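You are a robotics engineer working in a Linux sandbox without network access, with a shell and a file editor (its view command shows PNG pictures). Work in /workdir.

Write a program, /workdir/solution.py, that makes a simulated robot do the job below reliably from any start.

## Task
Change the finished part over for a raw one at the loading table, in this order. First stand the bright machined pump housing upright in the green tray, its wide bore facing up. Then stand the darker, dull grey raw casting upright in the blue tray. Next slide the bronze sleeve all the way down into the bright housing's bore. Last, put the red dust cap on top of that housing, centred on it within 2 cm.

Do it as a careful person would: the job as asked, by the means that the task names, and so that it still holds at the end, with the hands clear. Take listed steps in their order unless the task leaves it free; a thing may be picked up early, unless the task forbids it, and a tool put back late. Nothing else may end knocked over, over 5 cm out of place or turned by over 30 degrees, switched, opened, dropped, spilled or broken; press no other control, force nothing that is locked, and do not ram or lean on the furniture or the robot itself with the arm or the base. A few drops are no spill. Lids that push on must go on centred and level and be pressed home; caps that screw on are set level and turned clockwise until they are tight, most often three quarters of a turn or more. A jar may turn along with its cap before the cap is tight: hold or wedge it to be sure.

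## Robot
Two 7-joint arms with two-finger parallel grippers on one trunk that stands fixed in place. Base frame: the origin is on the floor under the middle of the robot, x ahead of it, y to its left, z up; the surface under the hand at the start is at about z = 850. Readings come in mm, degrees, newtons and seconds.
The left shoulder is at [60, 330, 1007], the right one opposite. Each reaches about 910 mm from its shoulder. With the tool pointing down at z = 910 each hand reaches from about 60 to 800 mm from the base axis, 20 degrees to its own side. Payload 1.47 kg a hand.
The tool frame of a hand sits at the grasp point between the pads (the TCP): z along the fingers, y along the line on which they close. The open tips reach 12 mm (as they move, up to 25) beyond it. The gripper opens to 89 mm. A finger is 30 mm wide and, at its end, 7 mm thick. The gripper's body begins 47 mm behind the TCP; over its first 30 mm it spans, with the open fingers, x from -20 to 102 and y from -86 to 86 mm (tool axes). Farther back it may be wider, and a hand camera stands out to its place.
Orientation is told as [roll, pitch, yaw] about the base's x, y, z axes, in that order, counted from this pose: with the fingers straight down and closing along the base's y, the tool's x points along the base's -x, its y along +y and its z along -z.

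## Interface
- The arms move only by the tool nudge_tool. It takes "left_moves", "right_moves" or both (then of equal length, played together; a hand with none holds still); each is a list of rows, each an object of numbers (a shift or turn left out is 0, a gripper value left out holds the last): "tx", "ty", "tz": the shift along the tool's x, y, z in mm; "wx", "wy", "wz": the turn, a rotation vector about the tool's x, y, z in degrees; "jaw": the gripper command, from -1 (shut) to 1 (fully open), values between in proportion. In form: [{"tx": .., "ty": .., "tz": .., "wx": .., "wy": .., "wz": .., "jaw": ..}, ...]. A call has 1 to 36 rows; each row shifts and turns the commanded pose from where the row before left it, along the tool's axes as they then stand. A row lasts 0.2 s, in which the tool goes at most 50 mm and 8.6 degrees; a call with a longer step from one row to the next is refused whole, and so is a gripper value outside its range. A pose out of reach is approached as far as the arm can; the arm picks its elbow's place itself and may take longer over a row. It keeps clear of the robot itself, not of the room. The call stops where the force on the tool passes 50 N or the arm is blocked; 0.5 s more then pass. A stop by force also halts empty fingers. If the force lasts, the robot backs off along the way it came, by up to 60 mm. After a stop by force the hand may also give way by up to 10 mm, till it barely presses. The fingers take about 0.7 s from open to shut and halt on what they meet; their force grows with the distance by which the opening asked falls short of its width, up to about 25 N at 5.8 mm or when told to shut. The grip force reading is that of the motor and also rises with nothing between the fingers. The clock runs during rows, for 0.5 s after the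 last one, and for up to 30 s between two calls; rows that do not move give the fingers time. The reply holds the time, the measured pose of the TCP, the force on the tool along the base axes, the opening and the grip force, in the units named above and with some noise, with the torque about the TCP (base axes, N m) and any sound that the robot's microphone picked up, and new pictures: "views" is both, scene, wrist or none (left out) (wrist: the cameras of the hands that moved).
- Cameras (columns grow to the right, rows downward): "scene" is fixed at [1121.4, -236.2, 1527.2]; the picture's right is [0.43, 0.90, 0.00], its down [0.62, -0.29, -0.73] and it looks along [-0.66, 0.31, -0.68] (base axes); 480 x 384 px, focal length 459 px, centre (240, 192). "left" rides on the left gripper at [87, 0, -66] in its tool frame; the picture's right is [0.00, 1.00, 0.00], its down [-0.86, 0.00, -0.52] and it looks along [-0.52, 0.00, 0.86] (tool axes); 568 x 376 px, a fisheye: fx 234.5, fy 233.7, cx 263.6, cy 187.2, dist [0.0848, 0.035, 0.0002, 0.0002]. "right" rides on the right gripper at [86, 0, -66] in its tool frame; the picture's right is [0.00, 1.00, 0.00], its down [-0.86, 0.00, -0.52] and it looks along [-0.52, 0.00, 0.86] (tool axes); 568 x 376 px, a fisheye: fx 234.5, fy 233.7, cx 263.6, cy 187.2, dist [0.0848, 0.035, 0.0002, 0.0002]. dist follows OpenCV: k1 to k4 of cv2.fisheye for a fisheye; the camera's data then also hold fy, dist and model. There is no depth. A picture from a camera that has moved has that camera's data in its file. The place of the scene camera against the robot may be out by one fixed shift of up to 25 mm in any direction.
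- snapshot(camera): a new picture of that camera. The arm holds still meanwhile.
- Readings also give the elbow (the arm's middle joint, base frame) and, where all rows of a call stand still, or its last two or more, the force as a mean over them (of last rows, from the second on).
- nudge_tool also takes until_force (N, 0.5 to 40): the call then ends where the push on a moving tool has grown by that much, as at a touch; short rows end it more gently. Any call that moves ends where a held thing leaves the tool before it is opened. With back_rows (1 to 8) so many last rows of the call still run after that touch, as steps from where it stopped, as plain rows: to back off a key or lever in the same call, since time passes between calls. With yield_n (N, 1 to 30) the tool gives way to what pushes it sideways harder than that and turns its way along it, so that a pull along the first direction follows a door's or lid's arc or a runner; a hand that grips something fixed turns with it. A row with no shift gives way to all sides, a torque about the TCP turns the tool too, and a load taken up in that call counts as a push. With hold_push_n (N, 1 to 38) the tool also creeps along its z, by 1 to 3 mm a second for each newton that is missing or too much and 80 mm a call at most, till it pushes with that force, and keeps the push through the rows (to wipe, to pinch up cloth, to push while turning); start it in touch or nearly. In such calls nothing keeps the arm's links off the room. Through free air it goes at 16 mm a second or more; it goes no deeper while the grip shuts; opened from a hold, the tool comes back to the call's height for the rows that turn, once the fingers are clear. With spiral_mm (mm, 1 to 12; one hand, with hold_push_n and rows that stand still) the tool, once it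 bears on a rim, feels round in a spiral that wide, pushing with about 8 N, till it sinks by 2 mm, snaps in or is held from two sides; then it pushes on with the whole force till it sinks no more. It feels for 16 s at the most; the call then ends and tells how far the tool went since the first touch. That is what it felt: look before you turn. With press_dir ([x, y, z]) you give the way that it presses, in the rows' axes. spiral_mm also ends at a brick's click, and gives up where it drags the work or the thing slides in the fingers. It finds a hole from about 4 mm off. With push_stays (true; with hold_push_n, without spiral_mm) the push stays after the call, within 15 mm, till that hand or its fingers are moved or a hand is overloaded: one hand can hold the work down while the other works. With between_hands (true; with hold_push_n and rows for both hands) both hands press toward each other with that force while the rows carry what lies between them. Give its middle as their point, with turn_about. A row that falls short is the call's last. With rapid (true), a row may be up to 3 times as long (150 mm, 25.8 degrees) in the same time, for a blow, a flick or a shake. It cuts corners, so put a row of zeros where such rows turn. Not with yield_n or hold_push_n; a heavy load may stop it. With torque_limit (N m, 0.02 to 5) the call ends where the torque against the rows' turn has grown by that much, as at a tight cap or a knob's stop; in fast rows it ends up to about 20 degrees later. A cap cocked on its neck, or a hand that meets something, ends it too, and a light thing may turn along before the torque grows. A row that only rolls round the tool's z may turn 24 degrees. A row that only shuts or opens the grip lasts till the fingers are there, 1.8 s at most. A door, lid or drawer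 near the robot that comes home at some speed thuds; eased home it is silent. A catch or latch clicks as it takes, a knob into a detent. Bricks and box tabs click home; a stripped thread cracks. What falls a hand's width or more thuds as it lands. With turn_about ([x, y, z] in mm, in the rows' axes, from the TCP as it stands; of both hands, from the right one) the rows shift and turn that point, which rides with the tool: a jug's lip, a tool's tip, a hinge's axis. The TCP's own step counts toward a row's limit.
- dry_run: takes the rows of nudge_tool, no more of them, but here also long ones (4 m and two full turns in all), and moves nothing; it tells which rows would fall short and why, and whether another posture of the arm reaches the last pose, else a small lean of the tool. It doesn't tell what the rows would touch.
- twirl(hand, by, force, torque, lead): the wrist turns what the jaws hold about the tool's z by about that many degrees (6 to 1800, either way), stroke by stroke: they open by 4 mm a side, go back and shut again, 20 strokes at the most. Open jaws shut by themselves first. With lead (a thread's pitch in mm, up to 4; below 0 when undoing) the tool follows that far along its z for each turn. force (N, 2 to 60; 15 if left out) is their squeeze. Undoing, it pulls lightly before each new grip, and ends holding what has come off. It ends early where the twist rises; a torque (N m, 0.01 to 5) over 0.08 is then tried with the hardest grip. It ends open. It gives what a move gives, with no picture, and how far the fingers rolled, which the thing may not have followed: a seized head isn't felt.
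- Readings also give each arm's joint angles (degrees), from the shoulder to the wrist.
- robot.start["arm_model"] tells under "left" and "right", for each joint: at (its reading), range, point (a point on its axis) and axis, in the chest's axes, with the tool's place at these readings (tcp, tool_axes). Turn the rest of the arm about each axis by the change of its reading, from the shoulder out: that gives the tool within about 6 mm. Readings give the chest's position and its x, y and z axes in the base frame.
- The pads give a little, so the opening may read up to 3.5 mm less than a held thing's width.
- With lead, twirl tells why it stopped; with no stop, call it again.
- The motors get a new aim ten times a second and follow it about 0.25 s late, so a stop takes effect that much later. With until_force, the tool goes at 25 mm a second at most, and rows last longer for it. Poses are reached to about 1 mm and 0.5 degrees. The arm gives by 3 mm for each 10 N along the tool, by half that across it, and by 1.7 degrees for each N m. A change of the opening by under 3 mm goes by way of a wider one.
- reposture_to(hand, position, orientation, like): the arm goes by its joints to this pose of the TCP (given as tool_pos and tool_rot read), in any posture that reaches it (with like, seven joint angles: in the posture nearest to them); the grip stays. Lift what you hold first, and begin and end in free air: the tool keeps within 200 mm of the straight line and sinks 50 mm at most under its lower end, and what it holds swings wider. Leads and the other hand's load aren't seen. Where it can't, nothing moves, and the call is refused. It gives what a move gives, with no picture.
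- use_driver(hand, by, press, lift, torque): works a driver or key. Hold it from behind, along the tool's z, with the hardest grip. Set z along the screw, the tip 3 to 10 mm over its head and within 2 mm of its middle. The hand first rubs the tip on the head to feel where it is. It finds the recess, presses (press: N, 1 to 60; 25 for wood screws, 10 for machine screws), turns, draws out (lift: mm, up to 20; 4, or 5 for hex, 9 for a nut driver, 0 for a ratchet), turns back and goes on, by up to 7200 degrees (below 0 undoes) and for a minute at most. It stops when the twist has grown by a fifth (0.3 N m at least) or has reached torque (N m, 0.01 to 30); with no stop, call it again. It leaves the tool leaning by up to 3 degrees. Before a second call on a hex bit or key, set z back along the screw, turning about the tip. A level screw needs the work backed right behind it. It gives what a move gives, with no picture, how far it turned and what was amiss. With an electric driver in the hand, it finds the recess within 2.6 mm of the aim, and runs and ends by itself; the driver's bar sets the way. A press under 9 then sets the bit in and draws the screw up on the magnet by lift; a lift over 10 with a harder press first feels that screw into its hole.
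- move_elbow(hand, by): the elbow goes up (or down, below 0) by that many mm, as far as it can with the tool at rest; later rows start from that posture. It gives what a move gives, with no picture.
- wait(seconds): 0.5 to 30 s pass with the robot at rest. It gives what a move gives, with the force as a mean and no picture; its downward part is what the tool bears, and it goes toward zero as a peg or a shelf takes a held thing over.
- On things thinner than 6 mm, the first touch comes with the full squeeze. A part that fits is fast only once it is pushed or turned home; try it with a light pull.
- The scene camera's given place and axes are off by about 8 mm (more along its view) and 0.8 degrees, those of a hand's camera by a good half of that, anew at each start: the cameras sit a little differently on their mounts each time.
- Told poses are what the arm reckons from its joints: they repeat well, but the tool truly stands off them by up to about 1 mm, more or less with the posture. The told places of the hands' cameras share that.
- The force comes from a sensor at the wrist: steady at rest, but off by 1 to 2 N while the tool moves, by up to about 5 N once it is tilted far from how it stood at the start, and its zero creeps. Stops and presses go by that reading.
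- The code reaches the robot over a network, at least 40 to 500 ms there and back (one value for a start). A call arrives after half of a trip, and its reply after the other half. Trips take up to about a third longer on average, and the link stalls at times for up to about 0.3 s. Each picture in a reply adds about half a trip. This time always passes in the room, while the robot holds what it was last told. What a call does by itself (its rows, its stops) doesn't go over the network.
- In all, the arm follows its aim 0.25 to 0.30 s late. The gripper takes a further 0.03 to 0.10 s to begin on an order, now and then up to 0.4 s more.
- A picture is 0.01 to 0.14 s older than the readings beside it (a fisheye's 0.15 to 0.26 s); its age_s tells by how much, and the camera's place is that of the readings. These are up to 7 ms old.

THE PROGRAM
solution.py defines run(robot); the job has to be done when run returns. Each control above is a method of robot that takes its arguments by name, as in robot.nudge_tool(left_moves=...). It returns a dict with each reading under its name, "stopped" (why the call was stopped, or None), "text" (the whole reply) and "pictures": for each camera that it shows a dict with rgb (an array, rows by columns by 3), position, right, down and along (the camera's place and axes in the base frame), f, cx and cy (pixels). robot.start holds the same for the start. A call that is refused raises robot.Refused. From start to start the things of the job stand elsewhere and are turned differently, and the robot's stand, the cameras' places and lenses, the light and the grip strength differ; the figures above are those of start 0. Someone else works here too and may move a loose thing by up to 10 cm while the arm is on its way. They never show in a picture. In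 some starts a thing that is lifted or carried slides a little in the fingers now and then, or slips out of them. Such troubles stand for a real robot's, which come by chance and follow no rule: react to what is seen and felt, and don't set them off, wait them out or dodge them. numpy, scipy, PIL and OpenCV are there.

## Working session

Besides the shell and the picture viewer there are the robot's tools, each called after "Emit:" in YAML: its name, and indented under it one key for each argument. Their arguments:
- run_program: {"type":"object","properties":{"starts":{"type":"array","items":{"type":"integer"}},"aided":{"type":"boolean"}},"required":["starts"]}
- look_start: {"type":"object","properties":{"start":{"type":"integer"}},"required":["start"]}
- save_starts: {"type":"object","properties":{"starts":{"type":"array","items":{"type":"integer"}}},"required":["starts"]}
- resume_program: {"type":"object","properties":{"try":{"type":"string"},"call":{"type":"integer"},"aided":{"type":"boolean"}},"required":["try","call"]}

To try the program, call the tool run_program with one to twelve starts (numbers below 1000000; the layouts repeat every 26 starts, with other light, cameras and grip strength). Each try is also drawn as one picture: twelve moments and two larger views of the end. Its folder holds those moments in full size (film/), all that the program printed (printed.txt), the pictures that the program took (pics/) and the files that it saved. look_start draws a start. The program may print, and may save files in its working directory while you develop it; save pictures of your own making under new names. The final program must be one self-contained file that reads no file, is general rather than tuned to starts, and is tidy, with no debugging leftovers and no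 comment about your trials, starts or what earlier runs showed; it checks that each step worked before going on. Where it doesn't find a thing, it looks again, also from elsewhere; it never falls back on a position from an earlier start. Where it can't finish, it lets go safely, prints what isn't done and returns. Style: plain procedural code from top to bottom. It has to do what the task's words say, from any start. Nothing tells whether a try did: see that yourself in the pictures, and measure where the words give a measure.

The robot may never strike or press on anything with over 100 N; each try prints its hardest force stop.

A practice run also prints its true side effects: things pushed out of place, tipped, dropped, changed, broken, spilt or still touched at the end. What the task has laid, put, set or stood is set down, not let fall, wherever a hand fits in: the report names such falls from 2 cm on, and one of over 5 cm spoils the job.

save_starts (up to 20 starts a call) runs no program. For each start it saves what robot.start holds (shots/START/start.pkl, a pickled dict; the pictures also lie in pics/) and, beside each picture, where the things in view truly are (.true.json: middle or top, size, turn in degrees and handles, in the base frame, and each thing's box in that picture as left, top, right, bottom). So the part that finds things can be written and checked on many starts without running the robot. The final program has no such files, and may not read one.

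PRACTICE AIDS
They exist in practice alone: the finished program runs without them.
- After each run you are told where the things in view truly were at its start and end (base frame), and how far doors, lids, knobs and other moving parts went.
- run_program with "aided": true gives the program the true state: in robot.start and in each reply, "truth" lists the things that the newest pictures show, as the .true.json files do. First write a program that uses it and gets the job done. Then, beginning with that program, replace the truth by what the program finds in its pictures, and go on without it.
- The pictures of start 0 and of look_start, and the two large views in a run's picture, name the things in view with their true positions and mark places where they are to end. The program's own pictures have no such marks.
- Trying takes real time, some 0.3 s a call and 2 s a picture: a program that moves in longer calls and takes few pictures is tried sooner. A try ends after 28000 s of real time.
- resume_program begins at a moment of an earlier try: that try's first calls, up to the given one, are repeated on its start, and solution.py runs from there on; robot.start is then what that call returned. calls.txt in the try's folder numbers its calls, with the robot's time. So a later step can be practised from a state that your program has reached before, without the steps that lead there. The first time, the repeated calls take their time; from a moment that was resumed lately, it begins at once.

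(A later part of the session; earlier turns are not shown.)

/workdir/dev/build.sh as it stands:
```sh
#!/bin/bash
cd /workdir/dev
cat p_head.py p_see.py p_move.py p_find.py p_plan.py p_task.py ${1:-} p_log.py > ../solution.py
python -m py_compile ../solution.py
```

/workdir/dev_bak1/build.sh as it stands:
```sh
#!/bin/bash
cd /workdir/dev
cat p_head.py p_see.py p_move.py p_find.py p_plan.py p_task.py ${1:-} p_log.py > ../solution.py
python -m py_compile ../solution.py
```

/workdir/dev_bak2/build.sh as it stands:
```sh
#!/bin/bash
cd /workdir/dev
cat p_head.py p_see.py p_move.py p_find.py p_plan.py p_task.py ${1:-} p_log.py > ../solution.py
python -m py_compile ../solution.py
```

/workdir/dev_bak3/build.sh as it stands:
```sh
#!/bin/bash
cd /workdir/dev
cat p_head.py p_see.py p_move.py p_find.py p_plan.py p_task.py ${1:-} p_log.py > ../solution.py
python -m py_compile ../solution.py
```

Emit:
run_program:
  starts: [136,137,138,139,140,141,142,143,144,145,146,147]

```text
start 136: the program ran to its end; ended at 287 s after 121 calls; force stops 0; side effects: none; picture: runs/035_start136/film.png
truly, at the start (base frame, mm): machined pump housing middle [578.0, -186.0, 898.0], turned -90.0 degrees; green parts tray top [665.0, 110.0, 854.0], turned -90.0 degrees; raw casting middle [592.0, 179.0, 898.0], turned -90.0 degrees; blue parts tray top [621.0, -225.0, 854.0], turned -90.0 degrees; bronze sleeve middle [374.0, -149.0, 877.0], turned -99.0 degrees; dust cap middle [456.0, 52.0, 866.0], turned 104.0 degrees; parts tray middle [665.0, 110.0, 867.0], turned -90.0 degrees; sponge middle [430.0, 400.0, 866.0]; left table drawer middle [482.0, 190.0, 726.0], slid to 0.0 (shut 0.0, open 320.0); parts tray middle [621.0, -225.0, 867.0], turned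 -90.0 degrees
truly, at the end (base frame, mm): machined pump housing middle [600.0, 38.0, 898.0], turned -119.0 degrees; green parts tray top [665.0, 110.0, 854.0], turned -90.0 degrees; raw casting middle [559.0, -155.0, 898.0], turned -15.0 degrees; blue parts tray top [621.0, -225.0, 854.0], turned -90.0 degrees; bronze sleeve middle [603.0, 38.0, 917.0], turned -114.0 degrees; No 1 housing's bore top [603.0, 38.0, 888.0], turned -125.0 degrees; dust cap middle [602.0, 38.0, 960.0], turned 121.0 degrees; chip brush middle [450.0, 550.0, 859.0], turned -90.0 degrees; sponge middle [430.0, 400.0, 866.0]; right table drawer middle [482.0, -460.0, 726.0], slid to 0.0 (shut 0.0, open 320.0)
truly, parts that move: left table drawer slides from 0 (shut) to 320 (open) mm: 0 at the start, 0 to 0 on the way, 0 at the end; right table drawer slides from 0 (shut) to 320 (open) mm: 0 at the start, 0 to 0 on the way, 0 at the end
Done.

start 137: the program ran to its end; ended at 306 s after 122 calls; force stops 0; side effects: none; picture: runs/035_start137/film.png
truly, at the start (base frame, mm): machined pump housing middle [494.0, -128.0, 898.0], turned -90.0 degrees; green parts tray top [580.0, 168.0, 854.0], turned -90.0 degrees; raw casting middle [507.0, 237.0, 898.0], turned -90.0 degrees; blue parts tray top [537.0, -167.0, 854.0], turned -90.0 degrees; bronze sleeve middle [332.0, -134.0, 877.0], turned -21.0 degrees; dust cap middle [335.0, 117.0, 866.0], turned 74.0 degrees; parts tray middle [537.0, -167.0, 867.0], turned -90.0 degrees; parts tray middle [580.0, 168.0, 867.0], turned -90.0 degrees; sponge middle [380.0, 350.0, 866.0]
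truly, at the end (base frame, mm): machined pump housing middle [627.0, 114.0, 898.0], turned -91.0 degrees; green parts tray top [580.0, 168.0, 854.0], turned -90.0 degrees; raw casting middle [504.0, -131.0, 898.0], turned -91.0 degrees; blue parts tray top [537.0, -167.0, 854.0], turned -90.0 degrees; bronze sleeve middle [630.0, 115.0, 917.0], turned 38.0 degrees; No 1 housing's bore top [630.0, 115.0, 888.0], turned -97.0 degrees; dust cap middle [631.0, 115.0, 960.0], turned 87.0 degrees; chip brush middle [400.0, 500.0, 859.0], turned -90.0 degrees; sponge middle [380.0, 350.0, 866.0]; pin gauge middle [615.0, -568.0, 893.0], turned -90.0 degrees; pin gauge middle [615.0, -600.0, 893.0], turned -90.0 degrees; pin gauge middle [615.0, -632.0, 893.0], turned -90.0 degrees; pin gauge middle [615.0, -664.0, 893.0], turned -90.0 degrees; hex key middle [600.0, -442.0, 852.0], turned -78.0 degrees; pin gauge block middle [615.0, -632.0, 865.0], turned -90.0 degrees; right table drawer middle [432.0, -510.0, 726.0], slid to 0.0 (shut 0.0, open 320.0)
truly, parts that move: left table drawer slides from 0 (shut) to 320 (open) mm: 0 at the start, 0 to 0 on the way, 0 at the end; right table drawer slides from 0 (shut) to 320 (open) mm: 0 at the start, 0 to 0 on the way, 0 at the end
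Done.

start 138: the program ran to its end; ended at 308 s after 131 calls; force stops 0; side effects: none; picture: runs/035_start138/film.png
truly, at the start (base frame, mm): machined pump housing middle [544.0, -169.0, 898.0], turned -90.0 degrees; green parts tray top [630.0, 127.0, 854.0], turned -90.0 degrees; raw casting middle [557.0, 196.0, 898.0], turned -90.0 degrees; bronze sleeve middle [379.0, -190.0, 877.0], turned -51.0 degrees; dust cap middle [376.0, 156.0, 866.0], turned -81.0 degrees; sponge middle [430.0, 350.0, 866.0]; parts tray middle [587.0, -208.0, 867.0], turned -90.0 degrees; parts tray middle [630.0, 127.0, 867.0], turned -90.0 degrees; left table drawer middle [482.0, 140.0, 726.0], slid to 0.0 (shut 0.0, open 320.0)
truly, at the end (base frame, mm): machined pump housing middle [567.0, 54.0, 898.0], turned -106.0 degrees; green parts tray top [630.0, 127.0, 854.0], turned -90.0 degrees; raw casting middle [539.0, -157.0, 898.0], turned -31.0 degrees; blue parts tray top [587.0, -208.0, 854.0], turned -90.0 degrees; bronze sleeve middle [570.0, 55.0, 917.0], turned -51.0 degrees; No 1 housing's bore top [570.0, 55.0, 888.0], turned -112.0 degrees; dust cap middle [570.0, 54.0, 960.0], turned 173.0 degrees; chip brush middle [450.0, 500.0, 859.0], turned -90.0 degrees; sponge middle [430.0, 350.0, 866.0]; pin gauge middle [665.0, -609.0, 893.0], turned -90.0 degrees; right table drawer middle [482.0, -510.0, 726.0], slid to 0.0 (shut 0.0, open 320.0); hex key middle [650.0, -483.0, 852.0], turned -78.0 degrees; tool holder middle [380.0, -955.0, 937.0], turned -90.0 degrees
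truly, parts that move: left table drawer slides from 0 (shut) to 320 (open) mm: 0 at the start, 0 to 0 on the way, 0 at the end; right table drawer slides from 0 (shut) to 320 (open) mm: 0 at the start, 0 to 0 on the way, 0 at the end
Done.

start 139: the program ran to its end; ended at 366 s after 148 calls; force stops 0; side effects: none; picture: runs/035_start139/film.png
truly, at the start (base frame, mm): machined pump housing middle [544.0, -158.0, 898.0], turned -90.0 degrees; green parts tray top [630.0, 138.0, 854.0], turned -90.0 degrees; raw casting middle [557.0, 207.0, 898.0], turned -90.0 degrees; blue parts tray top [587.0, -197.0, 854.0], turned -90.0 degrees; bronze sleeve middle [376.0, -176.0, 877.0], turned 43.0 degrees; No 1 housing's bore top [547.0, -157.0, 888.0], turned -96.0 degrees; dust cap middle [397.0, 117.0, 866.0], turned -53.0 degrees; parts tray middle [630.0, 138.0, 867.0], turned -90.0 degrees; parts tray middle [587.0, -197.0, 867.0], turned -90.0 degrees; sponge middle [430.0, 400.0, 866.0]; left table drawer middle [482.0, 190.0, 726.0], slid to 0.0 (shut 0.0, open 320.0)
truly, at the end (base frame, mm): machined pump housing middle [646.0, 78.0, 898.0], turned -117.0 degrees; green parts tray top [598.0, 126.0, 854.0], turned -86.0 degrees; raw casting middle [537.0, -146.0, 898.0], turned -58.0 degrees; blue parts tray top [587.0, -197.0, 854.0], turned -90.0 degrees; bronze sleeve middle [649.0, 78.0, 917.0], turned 28.0 degrees; No 1 housing's bore top [649.0, 78.0, 888.0], turned -123.0 degrees; dust cap middle [649.0, 78.0, 960.0], turned -24.0 degrees; chip brush middle [450.0, 550.0, 859.0], turned -90.0 degrees; sponge middle [430.0, 400.0, 866.0]; hex key middle [650.0, -472.0, 852.0], turned -78.0 degrees; right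 table drawer middle [482.0, -460.0, 726.0], slid to 0.0 (shut 0.0, open 320.0)
truly, parts that move: left table drawer slides from 0 (shut) to 320 (open) mm: 0 at the start, 0 to 0 on the way, 0 at the end; right table drawer slides from 0 (shut) to 320 (open) mm: 0 at the start, 0 to 0 on the way, 0 at the end
The casting slipped on the way.
Done.

start 140: the program ran to its end; ended at 401 s after 157 calls; force stops 0; side effects: none; picture: runs/035_start140/film.png
truly, at the start (base frame, mm): machined pump housing middle [494.0, -65.0, 898.0], turned -90.0 degrees; green parts tray top [580.0, 231.0, 854.0], turned -90.0 degrees; raw casting middle [507.0, 300.0, 898.0], turned -90.0 degrees; bronze sleeve middle [320.0, -63.0, 877.0], turned 105.0 degrees; dust cap middle [330.0, 162.0, 866.0], turned 169.0 degrees; parts tray middle [537.0, -104.0, 867.0], turned -90.0 degrees; sponge middle [380.0, 400.0, 866.0]; parts tray middle [580.0, 231.0, 867.0], turned -90.0 degrees; hex key middle [600.0, -379.0, 852.0], turned -78.0 degrees; left table drawer middle [432.0, 190.0, 726.0], slid to 0.0 (shut 0.0, open 320.0)
truly, at the end (base frame, mm): machined pump housing middle [627.0, 178.0, 898.0], turned -91.0 degrees; green parts tray top [580.0, 231.0, 854.0], turned -90.0 degrees; raw casting middle [503.0, -121.0, 898.0], turned -105.0 degrees; blue parts tray top [537.0, -104.0, 854.0], turned -90.0 degrees; bronze sleeve middle [630.0, 178.0, 917.0], turned 105.0 degrees; No 1 housing's bore top [630.0, 179.0, 888.0], turned -97.0 degrees; dust cap middle [631.0, 177.0, 960.0], turned 166.0 degrees; chip brush middle [400.0, 550.0, 859.0], turned -90.0 degrees; sponge middle [380.0, 400.0, 866.0]; pin gauge middle [615.0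, -569.0, 893.0], turned -90.0 degrees; tool holder middle [330.0, -905.0, 937.0], turned -90.0 degrees; pin gauge middle [615.0, -537.0, 893.0], turned -90.0 degrees; pin gauge middle [615.0, -601.0, 893.0], turned -90.0 degrees; pin gauge middle [615.0, -505.0, 893.0], turned -90.0 degrees; pin gauge middle [615.0, -633.0, 893.0], turned -90.0 degrees; pin gauge block middle [615.0, -569.0, 865.0], turned -90.0 degrees
truly, parts that move: left table drawer slides from 0 (shut) to 320 (open) mm: 0 at the start, 0 to 0 on the way, 0 at the end
The casting slipped on the way.
Done.

start 141: the program ran to its end; ended at 291 s after 125 calls; force stops 0; side effects: none; picture: runs/035_start141/film.png
truly, at the start (base frame, mm): machined pump housing middle [544.0, -2.0, 898.0], turned -90.0 degrees; green parts tray top [630.0, 294.0, 854.0], turned -90.0 degrees; raw casting middle [557.0, 363.0, 898.0], turned -90.0 degrees; bronze sleeve middle [362.0, -117.0, 877.0], turned -11.0 degrees; dust cap middle [394.0, 245.0, 866.0], turned 158.0 degrees; parts tray middle [587.0, -41.0, 867.0], turned -90.0 degrees; sponge middle [430.0, 450.0, 866.0]; parts tray middle [630.0, 294.0, 867.0], turned -90.0 degrees
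truly, at the end (base frame, mm): machined pump housing middle [675.0, 240.0, 898.0], turned -90.0 degrees; green parts tray top [630.0, 294.0, 854.0], turned -90.0 degrees; raw casting middle [555.0, -76.0, 898.0], turned -90.0 degrees; blue parts tray top [587.0, -41.0, 854.0], turned -90.0 degrees; bronze sleeve middle [678.0, 241.0, 917.0], turned -10.0 degrees; No 1 housing's bore top [678.0, 241.0, 888.0], turned -96.0 degrees; dust cap middle [677.0, 241.0, 960.0], turned 160.0 degrees; chip brush middle [450.0, 600.0, 859.0], turned -90.0 degrees; sponge middle [430.0, 450.0, 866.0]; tool holder middle [380.0, -855.0, 937.0], turned -90.0 degrees; tool holder rack middle [485.0, -855.0, 881.0], turned 0.0 degrees; pin gauge middle [665.0, -570.0, 893.0], turned -90.0 degrees; pin gauge middle [665.0, -538.0, 893.0], turned -90.0 degrees; pin gauge middle [665.0, -506.0, 893.0], turned -90.0 degrees; pin gauge middle [665.0, -474.0, 893.0], turned -90.0 degrees
truly, parts that move: right table drawer slides from 0 (shut) to 320 (open) mm: 0 at the start, 0 to 0 on the way, 0 at the end; left table drawer slides from 0 (shut) to 320 (open) mm: 0 at the start, 0 to 0 on the way, 0 at the end
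Done.

start 142: the program ran to its end; ended at 309 s after 143 calls; force stops 0; side effects: hex key was pushed out of place; raw tray was pushed out of place; picture: runs/035_start142/film.png
truly, at the start (base frame, mm): machined pump housing middle [544.0, -128.0, 898.0], turned -90.0 degrees; green parts tray top [630.0, 168.0, 854.0], turned -90.0 degrees; raw casting middle [557.0, 237.0, 898.0], turned -90.0 degrees; blue parts tray top [587.0, -167.0, 854.0], turned -90.0 degrees; bronze sleeve middle [366.0, 73.0, 877.0], turned -10.0 degrees; dust cap middle [394.0, 234.0, 866.0], turned -14.0 degrees; sponge middle [430.0, 400.0, 866.0]; parts tray middle [630.0, 168.0, 867.0], turned -90.0 degrees; parts tray middle [587.0, -167.0, 867.0], turned -90.0 degrees; left table drawer middle [482.0, 190.0, 726.0], slid to 0.0 (shut 0.0, open 320.0)
truly, at the end (base frame, mm): machined pump housing middle [675.0, 116.0, 898.0], turned -136.0 degrees; green parts tray top [630.0, 168.0, 854.0], turned -90.0 degrees; raw casting middle [598.0, -343.0, 898.0], turned -93.0 degrees; blue parts tray top [625.0, -301.0, 854.0], turned -77.0 degrees; bronze sleeve middle [678.0, 115.0, 917.0], turned -11.0 degrees; No 1 housing's bore top [678.0, 115.0, 888.0], turned -142.0 degrees; dust cap middle [678.0, 116.0, 960.0], turned -16.0 degrees; chip brush middle [450.0, 550.0, 859.0], turned -90.0 degrees; sponge middle [430.0, 400.0, 866.0]; pin gauge middle [665.0, -568.0, 893.0], turned -90.0 degrees; pin gauge middle [665.0, -600.0, 893.0], turned -90.0 degrees; right table drawer middle [482.0, -460.0, 726.0], slid to 0.0 (shut 0.0, open 320.0)
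truly, parts that move: left table drawer slides from 0 (shut) to 320 (open) mm: 0 at the start, 0 to 0 on the way, 0 at the end; right table drawer slides from 0 (shut) to 320 (open) mm: 0 at the start, 0 to 0 on the way, 0 at the end
The casting slipped on the way.
Done.

start 143: the program ran to its end; ended at 323 s after 135 calls; force stops 0; side effects: none; picture: runs/035_start143/film.png
truly, at the start (base frame, mm): machined pump housing middle [594.0, -282.0, 898.0], turned -90.0 degrees; green parts tray top [680.0, 14.0, 854.0], turned -90.0 degrees; raw casting middle [607.0, 83.0, 898.0], turned -90.0 degrees; blue parts tray top [637.0, -321.0, 854.0], turned -90.0 degrees; bronze sleeve middle [414.0, -192.0, 877.0], turned 17.0 degrees; No 1 housing's bore top [597.0, -281.0, 888.0], turned -96.0 degrees; dust cap middle [451.0, 80.0, 866.0], turned -23.0 degrees; parts tray middle [680.0, 14.0, 867.0], turned -90.0 degrees; sponge middle [480.0, 350.0, 866.0]; left table drawer middle [532.0, 140.0, 726.0], slid to 0.0 (shut 0.0, open 320.0); tool holder middle [430.0, -955.0, 937.0], turned -90.0 degrees
truly, at the end (base frame, mm): machined pump housing middle [614.0, -58.0, 898.0], turned -105.0 degrees; green parts tray top [680.0, 14.0, 854.0], turned -90.0 degrees; raw casting middle [603.0, -358.0, 898.0], turned -90.0 degrees; blue parts tray top [637.0, -321.0, 854.0], turned -90.0 degrees; bronze sleeve middle [617.0, -58.0, 917.0], turned 18.0 degrees; No 1 housing's bore top [617.0, -58.0, 888.0], turned -111.0 degrees; dust cap middle [618.0, -58.0, 960.0], turned -9.0 degrees; chip brush middle [500.0, 500.0, 859.0], turned -90.0 degrees; sponge middle [480.0, 350.0, 866.0]
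truly, parts that move: left table drawer slides from 0 (shut) to 320 (open) mm: 0 at the start, 0 to 0 on the way, 0 at the end; right table drawer slides from 0 (shut) to 320 (open) mm: 0 at the start, 0 to 0 on the way, 0 at the end
Done.

start 144: the program ran to its end; ended at 324 s after 129 calls; force stops 0; side effects: none; picture: runs/035_start144/film.png
truly, at the start (base frame, mm): machined pump housing middle [494.0, -101.0, 898.0], turned -90.0 degrees; green parts tray top [580.0, 195.0, 854.0], turned -90.0 degrees; raw casting middle [507.0, 264.0, 898.0], turned -90.0 degrees; blue parts tray top [537.0, -140.0, 854.0], turned -90.0 degrees; bronze sleeve middle [327.0, 2.0, 877.0], turned 25.0 degrees; No 1 housing's bore top [497.0, -100.0, 888.0], turned -96.0 degrees; dust cap middle [362.0, 221.0, 866.0], turned 119.0 degrees; sponge middle [380.0, 350.0, 866.0]; parts tray middle [580.0, 195.0, 867.0], turned -90.0 degrees; parts tray middle [537.0, -140.0, 867.0], turned -90.0 degrees; left table drawer middle [432.0, 140.0, 726.0], slid to 0.0 (shut 0.0, open 320.0); chip brush middle [400.0, 500.0, 859.0], turned -90.0 degrees
truly, at the end (base frame, mm): machined pump housing middle [625.0, 142.0, 898.0], turned -76.0 degrees; green parts tray top [580.0, 195.0, 854.0], turned -90.0 degrees; raw casting middle [535.0, -106.0, 898.0], turned -92.0 degrees; blue parts tray top [537.0, -140.0, 854.0], turned -90.0 degrees; bronze sleeve middle [628.0, 144.0, 917.0], turned 23.0 degrees; No 1 housing's bore top [628.0, 144.0, 888.0], turned -82.0 degrees; dust cap middle [628.0, 144.0, 960.0], turned 135.0 degrees; chip brush middle [400.0, 500.0, 859.0], turned -90.0 degrees; sponge middle [380.0, 350.0, 866.0]; pin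 gauge middle [615.0, -573.0, 893.0], turned -90.0 degrees; pin gauge middle [615.0, -541.0, 893.0], turned -90.0 degrees; pin gauge middle [615.0, -605.0, 893.0], turned -90.0 degrees; pin gauge middle [615.0, -637.0, 893.0], turned -90.0 degrees; pin gauge block middle [615.0, -605.0, 865.0], turned -90.0 degrees; right table drawer middle [432.0, -510.0, 726.0], slid to 0.0 (shut 0.0, open 320.0); hex key middle [600.0, -415.0, 852.0], turned -78.0 degrees
truly, parts that move: left table drawer slides from 0 (shut) to 320 (open) mm: 0 at the start, 0 to 0 on the way, 0 at the end; right table drawer slides from 0 (shut) to 320 (open) mm: 0 at the start, 0 to 0 on the way, 0 at the end
Done.

start 145: the program ran to its end; ended at 292 s after 125 calls; force stops 0; side effects: none; picture: runs/035_start145/film.png
truly, at the start (base frame, mm): machined pump housing middle [543.0, -186.0, 898.0], turned -90.0 degrees; green parts tray top [629.0, 110.0, 854.0], turned -90.0 degrees; raw casting middle [556.0, 179.0, 898.0], turned -90.0 degrees; bronze sleeve middle [336.0, -356.0, 877.0], turned -82.0 degrees; dust cap middle [419.0, 265.0, 866.0], turned -166.0 degrees; parts tray middle [586.0, -225.0, 867.0], turned -90.0 degrees; parts tray middle [629.0, 110.0, 867.0], turned -90.0 degrees; sponge middle [380.0, 400.0, 866.0]
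truly, at the end (base frame, mm): machined pump housing middle [627.0, 56.0, 898.0], turned 180.0 degrees; green parts tray top [629.0, 110.0, 854.0], turned -90.0 degrees; raw casting middle [540.0, -174.0, 898.0], turned -16.0 degrees; blue parts tray top [586.0, -225.0, 854.0], turned -90.0 degrees; bronze sleeve middle [628.0, 53.0, 917.0], turned -112.0 degrees; No 1 housing's bore top [628.0, 53.0, 888.0], turned 174.0 degrees; dust cap middle [628.0, 51.0, 960.0], turned 164.0 degrees; chip brush middle [400.0, 550.0, 859.0], turned -90.0 degrees; sponge middle [380.0, 400.0, 866.0]; tool holder middle [330.0, -905.0, 937.0], turned -90.0 degrees; right table drawer middle [432.0, -460.0, 726.0], slid to 0.0 (shut 0.0, open 320.0); pin gauge middle [664.0, -626.0, 893.0], turned -90.0 degrees; tool holder rack middle [435.0, -905.0, 881.0], turned 0.0 degrees; hex key middle [649.0, -500.0, 852.0], turned -78.0 degrees; pin gauge middle [664.0, -658.0, 893.0], turned -90.0 degrees
truly, parts that move: right table drawer slides from 0 (shut) to 320 (open) mm: 0 at the start, 0 to 0 on the way, 0 at the end
Done.

start 146: the program ran to its end; ended at 406 s after 169 calls; force stops 0; side effects: none; picture: runs/035_start146/film.png
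truly, at the start (base frame, mm): machined pump housing middle [705.0, -136.0, 898.0], turned -90.0 degrees; green parts tray top [791.0, 160.0, 854.0], turned -90.0 degrees; raw casting middle [718.0, 229.0, 898.0], turned -90.0 degrees; blue parts tray top [748.0, -175.0, 854.0], turned -90.0 degrees; bronze sleeve middle [472.0, 45.0, 877.0], turned -50.0 degrees; No 1 housing's bore top [708.0, -135.0, 888.0], turned -96.0 degrees; dust cap middle [522.0, 274.0, 866.0], turned -121.0 degrees; sponge middle [430.0, 450.0, 866.0]; left table drawer middle [482.0, 240.0, 726.0], slid to 0.0 (shut 0.0, open 320.0)
truly, at the end (base frame, mm): machined pump housing middle [729.0, 87.0, 898.0], turned 12.0 degrees; green parts tray top [791.0, 160.0, 854.0], turned -90.0 degrees; raw casting middle [699.0, -226.0, 898.0], turned -167.0 degrees; blue parts tray top [748.0, -175.0, 854.0], turned -90.0 degrees; bronze sleeve middle [728.0, 90.0, 917.0], turned -50.0 degrees; No 1 housing's bore top [728.0, 90.0, 888.0], turned 6.0 degrees; dust cap middle [728.0, 90.0, 960.0], turned 167.0 degrees; chip brush middle [450.0, 600.0, 859.0], turned -90.0 degrees; sponge middle [430.0, 450.0, 866.0]; tool holder middle [380.0, -855.0, 937.0], turned -90.0 degrees; tool holder rack middle [485.0, -855.0, 881.0], turned 0.0 degrees
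truly, parts that move: left table drawer slides from 0 (shut) to 320 (open) mm: 0 at the start, 0 to 0 on the way, 0 at the end
Done.

start 147: the program ran to its end; ended at 272 s after 121 calls; force stops 0; side effects: none; picture: runs/035_start147/film.png
truly, at the start (base frame, mm): machined pump housing middle [594.0, 12.0, 898.0], turned -90.0 degrees; green parts tray top [680.0, 308.0, 854.0], turned -90.0 degrees; raw casting middle [607.0, 377.0, 898.0], turned -90.0 degrees; blue parts tray top [637.0, -27.0, 854.0], turned -90.0 degrees; bronze sleeve middle [430.0, 74.0, 877.0], turned 90.0 degrees; No 1 housing's bore top [597.0, 13.0, 888.0], turned -96.0 degrees; dust cap middle [430.0, 271.0, 866.0], turned -104.0 degrees; sponge middle [480.0, 450.0, 866.0]; tool holder middle [430.0, -855.0, 937.0], turned -90.0 degrees; pin gauge middle [715.0, -524.0, 893.0], turned -90.0 degrees; pin gauge middle [715.0, -556.0, 893.0], turned -90.0 degrees; pin gauge middle [715.0, -492.0, 893.0], turned -90.0 degrees; parts tray middle [680.0, 308.0, 867.0], turned -90.0 degrees; pin gauge middle [715.0, -460.0, 893.0], turned -90.0 degrees; pin gauge middle [715.0, -428.0, 893.0], turned -90.0 degrees; chip brush middle [500.0, 600.0, 859.0], turned -90.0 degrees
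truly, at the end (base frame, mm): machined pump housing middle [695.0, 254.0, 898.0], turned -61.0 degrees; green parts tray top [680.0, 308.0, 854.0], turned -90.0 degrees; raw casting middle [589.0, -26.0, 898.0], turned -91.0 degrees; blue parts tray top [637.0, -27.0, 854.0], turned -90.0 degrees; bronze sleeve middle [697.0, 257.0, 917.0], turned 90.0 degrees; No 1 housing's bore top [697.0, 257.0, 888.0], turned -67.0 degrees; dust cap middle [697.0, 257.0, 960.0], turned -179.0 degrees; chip brush middle [500.0, 600.0, 859.0], turned -90.0 degrees; sponge middle [480.0, 450.0, 866.0]; tool holder rack middle [535.0, -855.0, 881.0], turned 0.0 degrees
truly, parts that move: left table drawer slides from 0 (shut) to 320 (open) mm: 0 at the start, 0 to 0 on the way, 0 at the end
Done.
```

View /workdir/runs/035_start142/film.png

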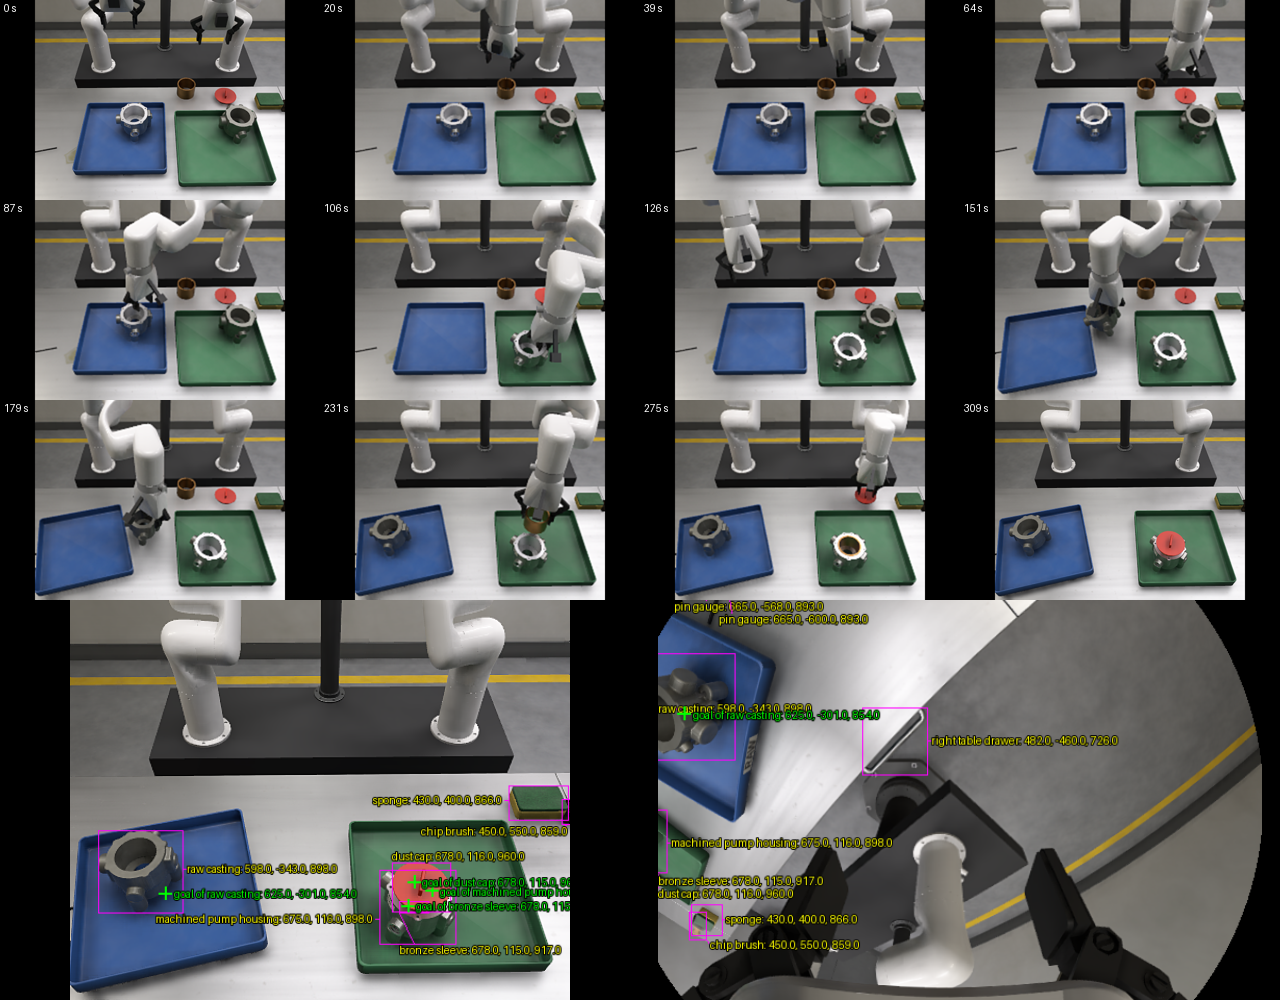

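```bash
cd /workdir/runs/035_start142; ls film pics | tr '\n' ' '; echo; sed -n 44,90p calls.txt | tr '\n' ';'
```

```text
film: 00_0s.png 01_20s.png 02_39s.png 03_64s.png 04_87s.png 05_106s.png 06_126s.png 07_151s.png 08_179s.png 09_231s.png 10_275s.png 11_309s.png  pics: 000_left.json 000_left.png 000_right.json 000_right.png 000_scene.json 000_scene.png 005_right.json 005_right.png 008_right.json 008_right.png 010_right.json 010_right.png 013_right.json 013_right.png 016_right.json 016_right.png 018_right.json 018_right.png 023_left.json 023_left.png 026_left.json 026_left.png 028_left.json 028_left.png 031_left.json 031_left.png 034_left.json 034_left.png 036_left.json 036_left.png 040_right.json 040_right.png 044_left.json 044_left.png 050_left.json 050_left.png 053_left.json 053_left.png 063_left.json 063_left.png 065_left.json 065_left.png 070_right.json 070_right.png 074_left.json 074_left.png 076_left.json 076_left.png 081_left.json 081_left.png 084_left.json 084_left.png 088_left.json 088_left.png 095_right.json 095_right.png 097_right.json 097_right.png 099_right.json 099_right.png 102_right.json 102_right.png 106_right.json 106_right.png 109_right.json 109_right.png 116_right.json 116_right.png 118_right.json 118_right.png 122_left.json 122_left.png 124_left.json 124_left.png 128_left.json 128_left.png 131_left.json 131_left.png 134_left.json 134_left.png 149_left.json 149_left.png 154_left.json 154_left.png 156_left.json 156_left.png 161_left.json 161_left.png 163_left.json 163_left.png 170_left.json 170_left.png 173_right.json 173_right.png 175_right.json 175_right.png 
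44 111.9 s nudge_tool;45 113.9 s nudge_tool;46 114.7 s nudge_tool;47 117.2 s nudge_tool;48 118.0 s nudge_tool;49 123.1 s nudge_tool;50 126.3 s nudge_tool;51 127.1 s nudge_tool;52 130.7 s nudge_tool;53 134.7 s nudge_tool;54 135.5 s nudge_tool;55 138.4 s nudge_tool;56 139.2 s nudge_tool;57 142.3 s nudge_tool;58 143.7 s nudge_tool;59 145.5 s nudge_tool;60 146.3 s nudge_tool;61 151.4 s nudge_tool;62 152.2 s nudge_tool;63 153.4 s nudge_tool;64 154.8 s nudge_tool;65 156.7 s nudge_tool;66 157.4 s nudge_tool;67 158.9 s nudge_tool;68 160.5 s nudge_tool;69 165.9 s nudge_tool;70 169.1 s nudge_tool;71 169.9 s nudge_tool;72 171.7 s nudge_tool;73 172.4 s nudge_tool;74 174.6 s nudge_tool;75 175.4 s nudge_tool;76 179.2 s nudge_tool;77 180.0 s nudge_tool;78 183.1 s nudge_tool;79 184.4 s nudge_tool;80 186.3 s nudge_tool;81 187.1 s nudge_tool;82 191.3 s nudge_tool;83 192.1 s nudge_tool;84 193.3 s nudge_tool;85 198.2 s nudge_tool;86 199.6 s nudge_tool;87 200.6 s nudge_tool;88 203.4 s nudge_tool;89 204.2 s nudge_tool;90 206.3 s nudge_tool;
```

```bash
cd /workdir/dev; ./build.sh; python - <<'E'
from PIL import Image
d='/workdir/runs/035_start142/'
ims=[Image.open(d+f) for f in ('pics/081_left.png','pics/084_left.png','film/07_151s.png','film/08_179s.png')]
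W=Image.new('RGB',(1136,376+384))
for i,m in enumerate(ims): W.paste(m,((i%2)*568,(i//2)*376))
W.save('/workdir/dev/m142.png')
E
```

```text
(no output)
```

View /workdir/dev/m142.png

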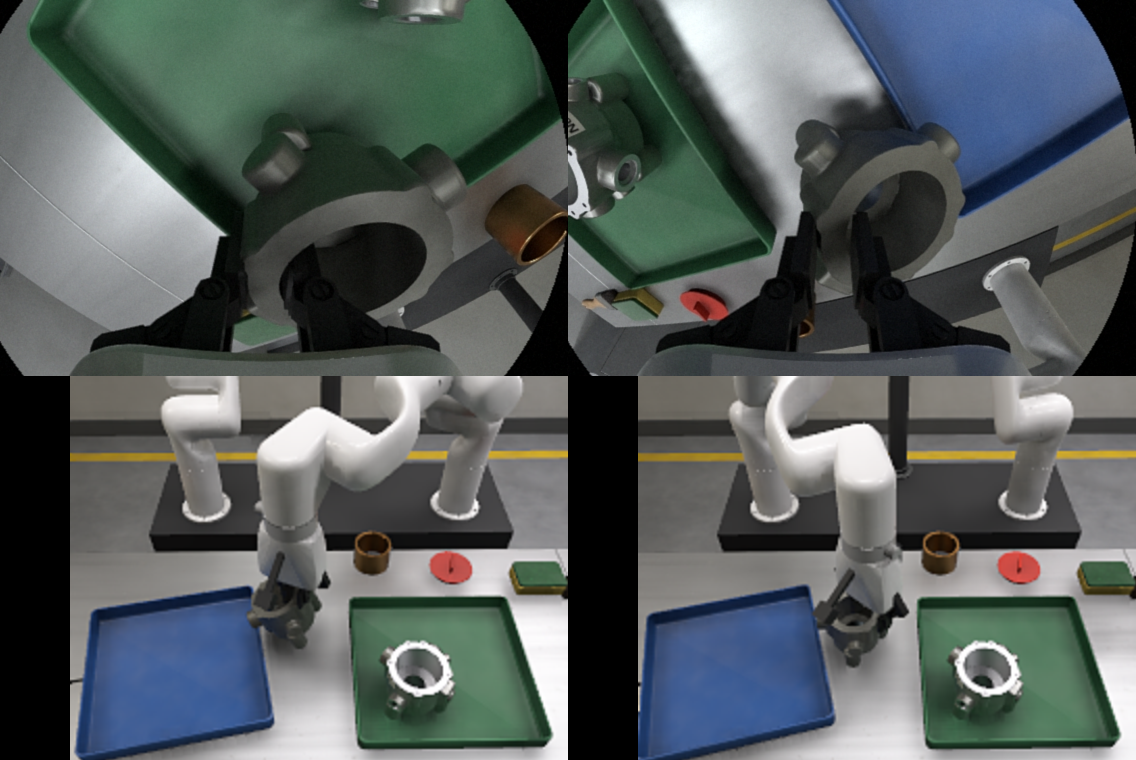

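Emit:
run_program:
  starts: [142,139,140]
  aided: true

```text
start 142: the program ran to its end; ended at 366 s after 157 calls; force stops 0; side effects: none; picture: runs/036_start142/film.png
truly, at the start (base frame, mm): machined pump housing middle [544.0, -128.0, 898.0], turned -90.0 degrees; green parts tray top [630.0, 168.0, 854.0], turned -90.0 degrees; raw casting middle [557.0, 237.0, 898.0], turned -90.0 degrees; blue parts tray top [587.0, -167.0, 854.0], turned -90.0 degrees; bronze sleeve middle [366.0, 73.0, 877.0], turned -10.0 degrees; dust cap middle [394.0, 234.0, 866.0], turned -14.0 degrees; sponge middle [430.0, 400.0, 866.0]; parts tray middle [630.0, 168.0, 867.0], turned -90.0 degrees; parts tray middle [587.0, -167.0, 867.0], turned -90.0 degrees; left table drawer middle [482.0, 190.0, 726.0], slid to 0.0 (shut 0.0, open 320.0)
truly, at the end (base frame, mm): machined pump housing middle [556.0, 91.0, 898.0], turned -111.0 degrees; green parts tray top [630.0, 168.0, 854.0], turned -90.0 degrees; raw casting middle [546.0, -83.0, 898.0], turned -91.0 degrees; blue parts tray top [591.0, -138.0, 854.0], turned -93.0 degrees; bronze sleeve middle [559.0, 90.0, 917.0], turned -26.0 degrees; No 1 housing's bore top [559.0, 90.0, 888.0], turned -117.0 degrees; dust cap middle [559.0, 90.0, 960.0], turned -12.0 degrees; chip brush middle [450.0, 550.0, 859.0], turned -90.0 degrees; sponge middle [430.0, 400.0, 866.0]; pin gauge middle [665.0, -568.0, 893.0], turned -90.0 degrees; pin gauge middle [665.0, -600.0, 893.0], turned -90.0 degrees; right table drawer middle [482.0, -460.0, 726.0], slid to 0.0 (shut 0.0, open 320.0)
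truly, parts that move: left table drawer slides from 0 (shut) to 320 (open) mm: 0 at the start, 0 to 0 on the way, 0 at the end; right table drawer slides from 0 (shut) to 320 (open) mm: 0 at the start, 0 to 0 on the way, 0 at the end
The housing slipped on the way.
The housing slipped on the way.
Done.

start 139: the program ran to its end; ended at 298 s after 122 calls; force stops 0; side effects: none; picture: runs/036_start139/film.png
truly, at the start (base frame, mm): machined pump housing middle [544.0, -158.0, 898.0], turned -90.0 degrees; green parts tray top [630.0, 138.0, 854.0], turned -90.0 degrees; raw casting middle [557.0, 207.0, 898.0], turned -90.0 degrees; blue parts tray top [587.0, -197.0, 854.0], turned -90.0 degrees; bronze sleeve middle [376.0, -176.0, 877.0], turned 43.0 degrees; No 1 housing's bore top [547.0, -157.0, 888.0], turned -96.0 degrees; dust cap middle [397.0, 117.0, 866.0], turned -53.0 degrees; parts tray middle [630.0, 138.0, 867.0], turned -90.0 degrees; parts tray middle [587.0, -197.0, 867.0], turned -90.0 degrees; sponge middle [430.0, 400.0, 866.0]; left table drawer middle [482.0, 190.0, 726.0], slid to 0.0 (shut 0.0, open 320.0)
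truly, at the end (base frame, mm): machined pump housing middle [675.0, 87.0, 898.0], turned -121.0 degrees; green parts tray top [630.0, 138.0, 854.0], turned -90.0 degrees; raw casting middle [537.0, -147.0, 898.0], turned -47.0 degrees; blue parts tray top [587.0, -197.0, 854.0], turned -90.0 degrees; bronze sleeve middle [678.0, 87.0, 917.0], turned 29.0 degrees; No 1 housing's bore top [678.0, 87.0, 888.0], turned -127.0 degrees; dust cap middle [678.0, 88.0, 960.0], turned -38.0 degrees; chip brush middle [450.0, 550.0, 859.0], turned -90.0 degrees; sponge middle [430.0, 400.0, 866.0]; hex key middle [650.0, -472.0, 852.0], turned -78.0 degrees; right table drawer middle [482.0, -460.0, 726.0], slid to 0.0 (shut 0.0, open 320.0)
truly, parts that move: left table drawer slides from 0 (shut) to 320 (open) mm: 0 at the start, 0 to 0 on the way, 0 at the end; right table drawer slides from 0 (shut) to 320 (open) mm: 0 at the start, 0 to 0 on the way, 0 at the end
Done.

start 140: the program ran to its end; ended at 332 s after 129 calls; force stops 0; side effects: machined pump housing was let fall 5 cm into its place; picture: runs/036_start140/film.png
truly, at the start (base frame, mm): machined pump housing middle [494.0, -65.0, 898.0], turned -90.0 degrees; green parts tray top [580.0, 231.0, 854.0], turned -90.0 degrees; raw casting middle [507.0, 300.0, 898.0], turned -90.0 degrees; bronze sleeve middle [320.0, -63.0, 877.0], turned 105.0 degrees; dust cap middle [330.0, 162.0, 866.0], turned 169.0 degrees; parts tray middle [537.0, -104.0, 867.0], turned -90.0 degrees; sponge middle [380.0, 400.0, 866.0]; parts tray middle [580.0, 231.0, 867.0], turned -90.0 degrees; hex key middle [600.0, -379.0, 852.0], turned -78.0 degrees; left table drawer middle [432.0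, 190.0, 726.0], slid to 0.0 (shut 0.0, open 320.0)
truly, at the end (base frame, mm): machined pump housing middle [654.0, 192.0, 898.0], turned -102.0 degrees; green parts tray top [580.0, 231.0, 854.0], turned -90.0 degrees; raw casting middle [552.0, -68.0, 898.0], turned -91.0 degrees; blue parts tray top [537.0, -104.0, 854.0], turned -90.0 degrees; bronze sleeve middle [656.0, 193.0, 917.0], turned 105.0 degrees; No 1 housing's bore top [656.0, 193.0, 888.0], turned -108.0 degrees; dust cap middle [656.0, 193.0, 960.0], turned 166.0 degrees; chip brush middle [400.0, 550.0, 859.0], turned -90.0 degrees; sponge middle [380.0, 400.0, 866.0]; pin gauge middle [615.0, -569.0, 893.0], turned -90.0 degrees; pin gauge middle [615.0, -537.0, 893.0], turned -90.0 degrees; tool holder middle [330.0, -905.0, 937.0], turned -90.0 degrees; pin gauge middle [615.0, -601.0, 893.0], turned -90.0 degrees; pin gauge middle [615.0, -505.0, 893.0], turned -90.0 degrees; pin gauge middle [615.0, -633.0, 893.0], turned -90.0 degrees; pin gauge block middle [615.0, -569.0, 865.0], turned -90.0 degrees
truly, parts that move: left table drawer slides from 0 (shut) to 320 (open) mm: 0 at the start, 0 to 0 on the way, 0 at the end
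The housing slipped on the way.
Done.
```

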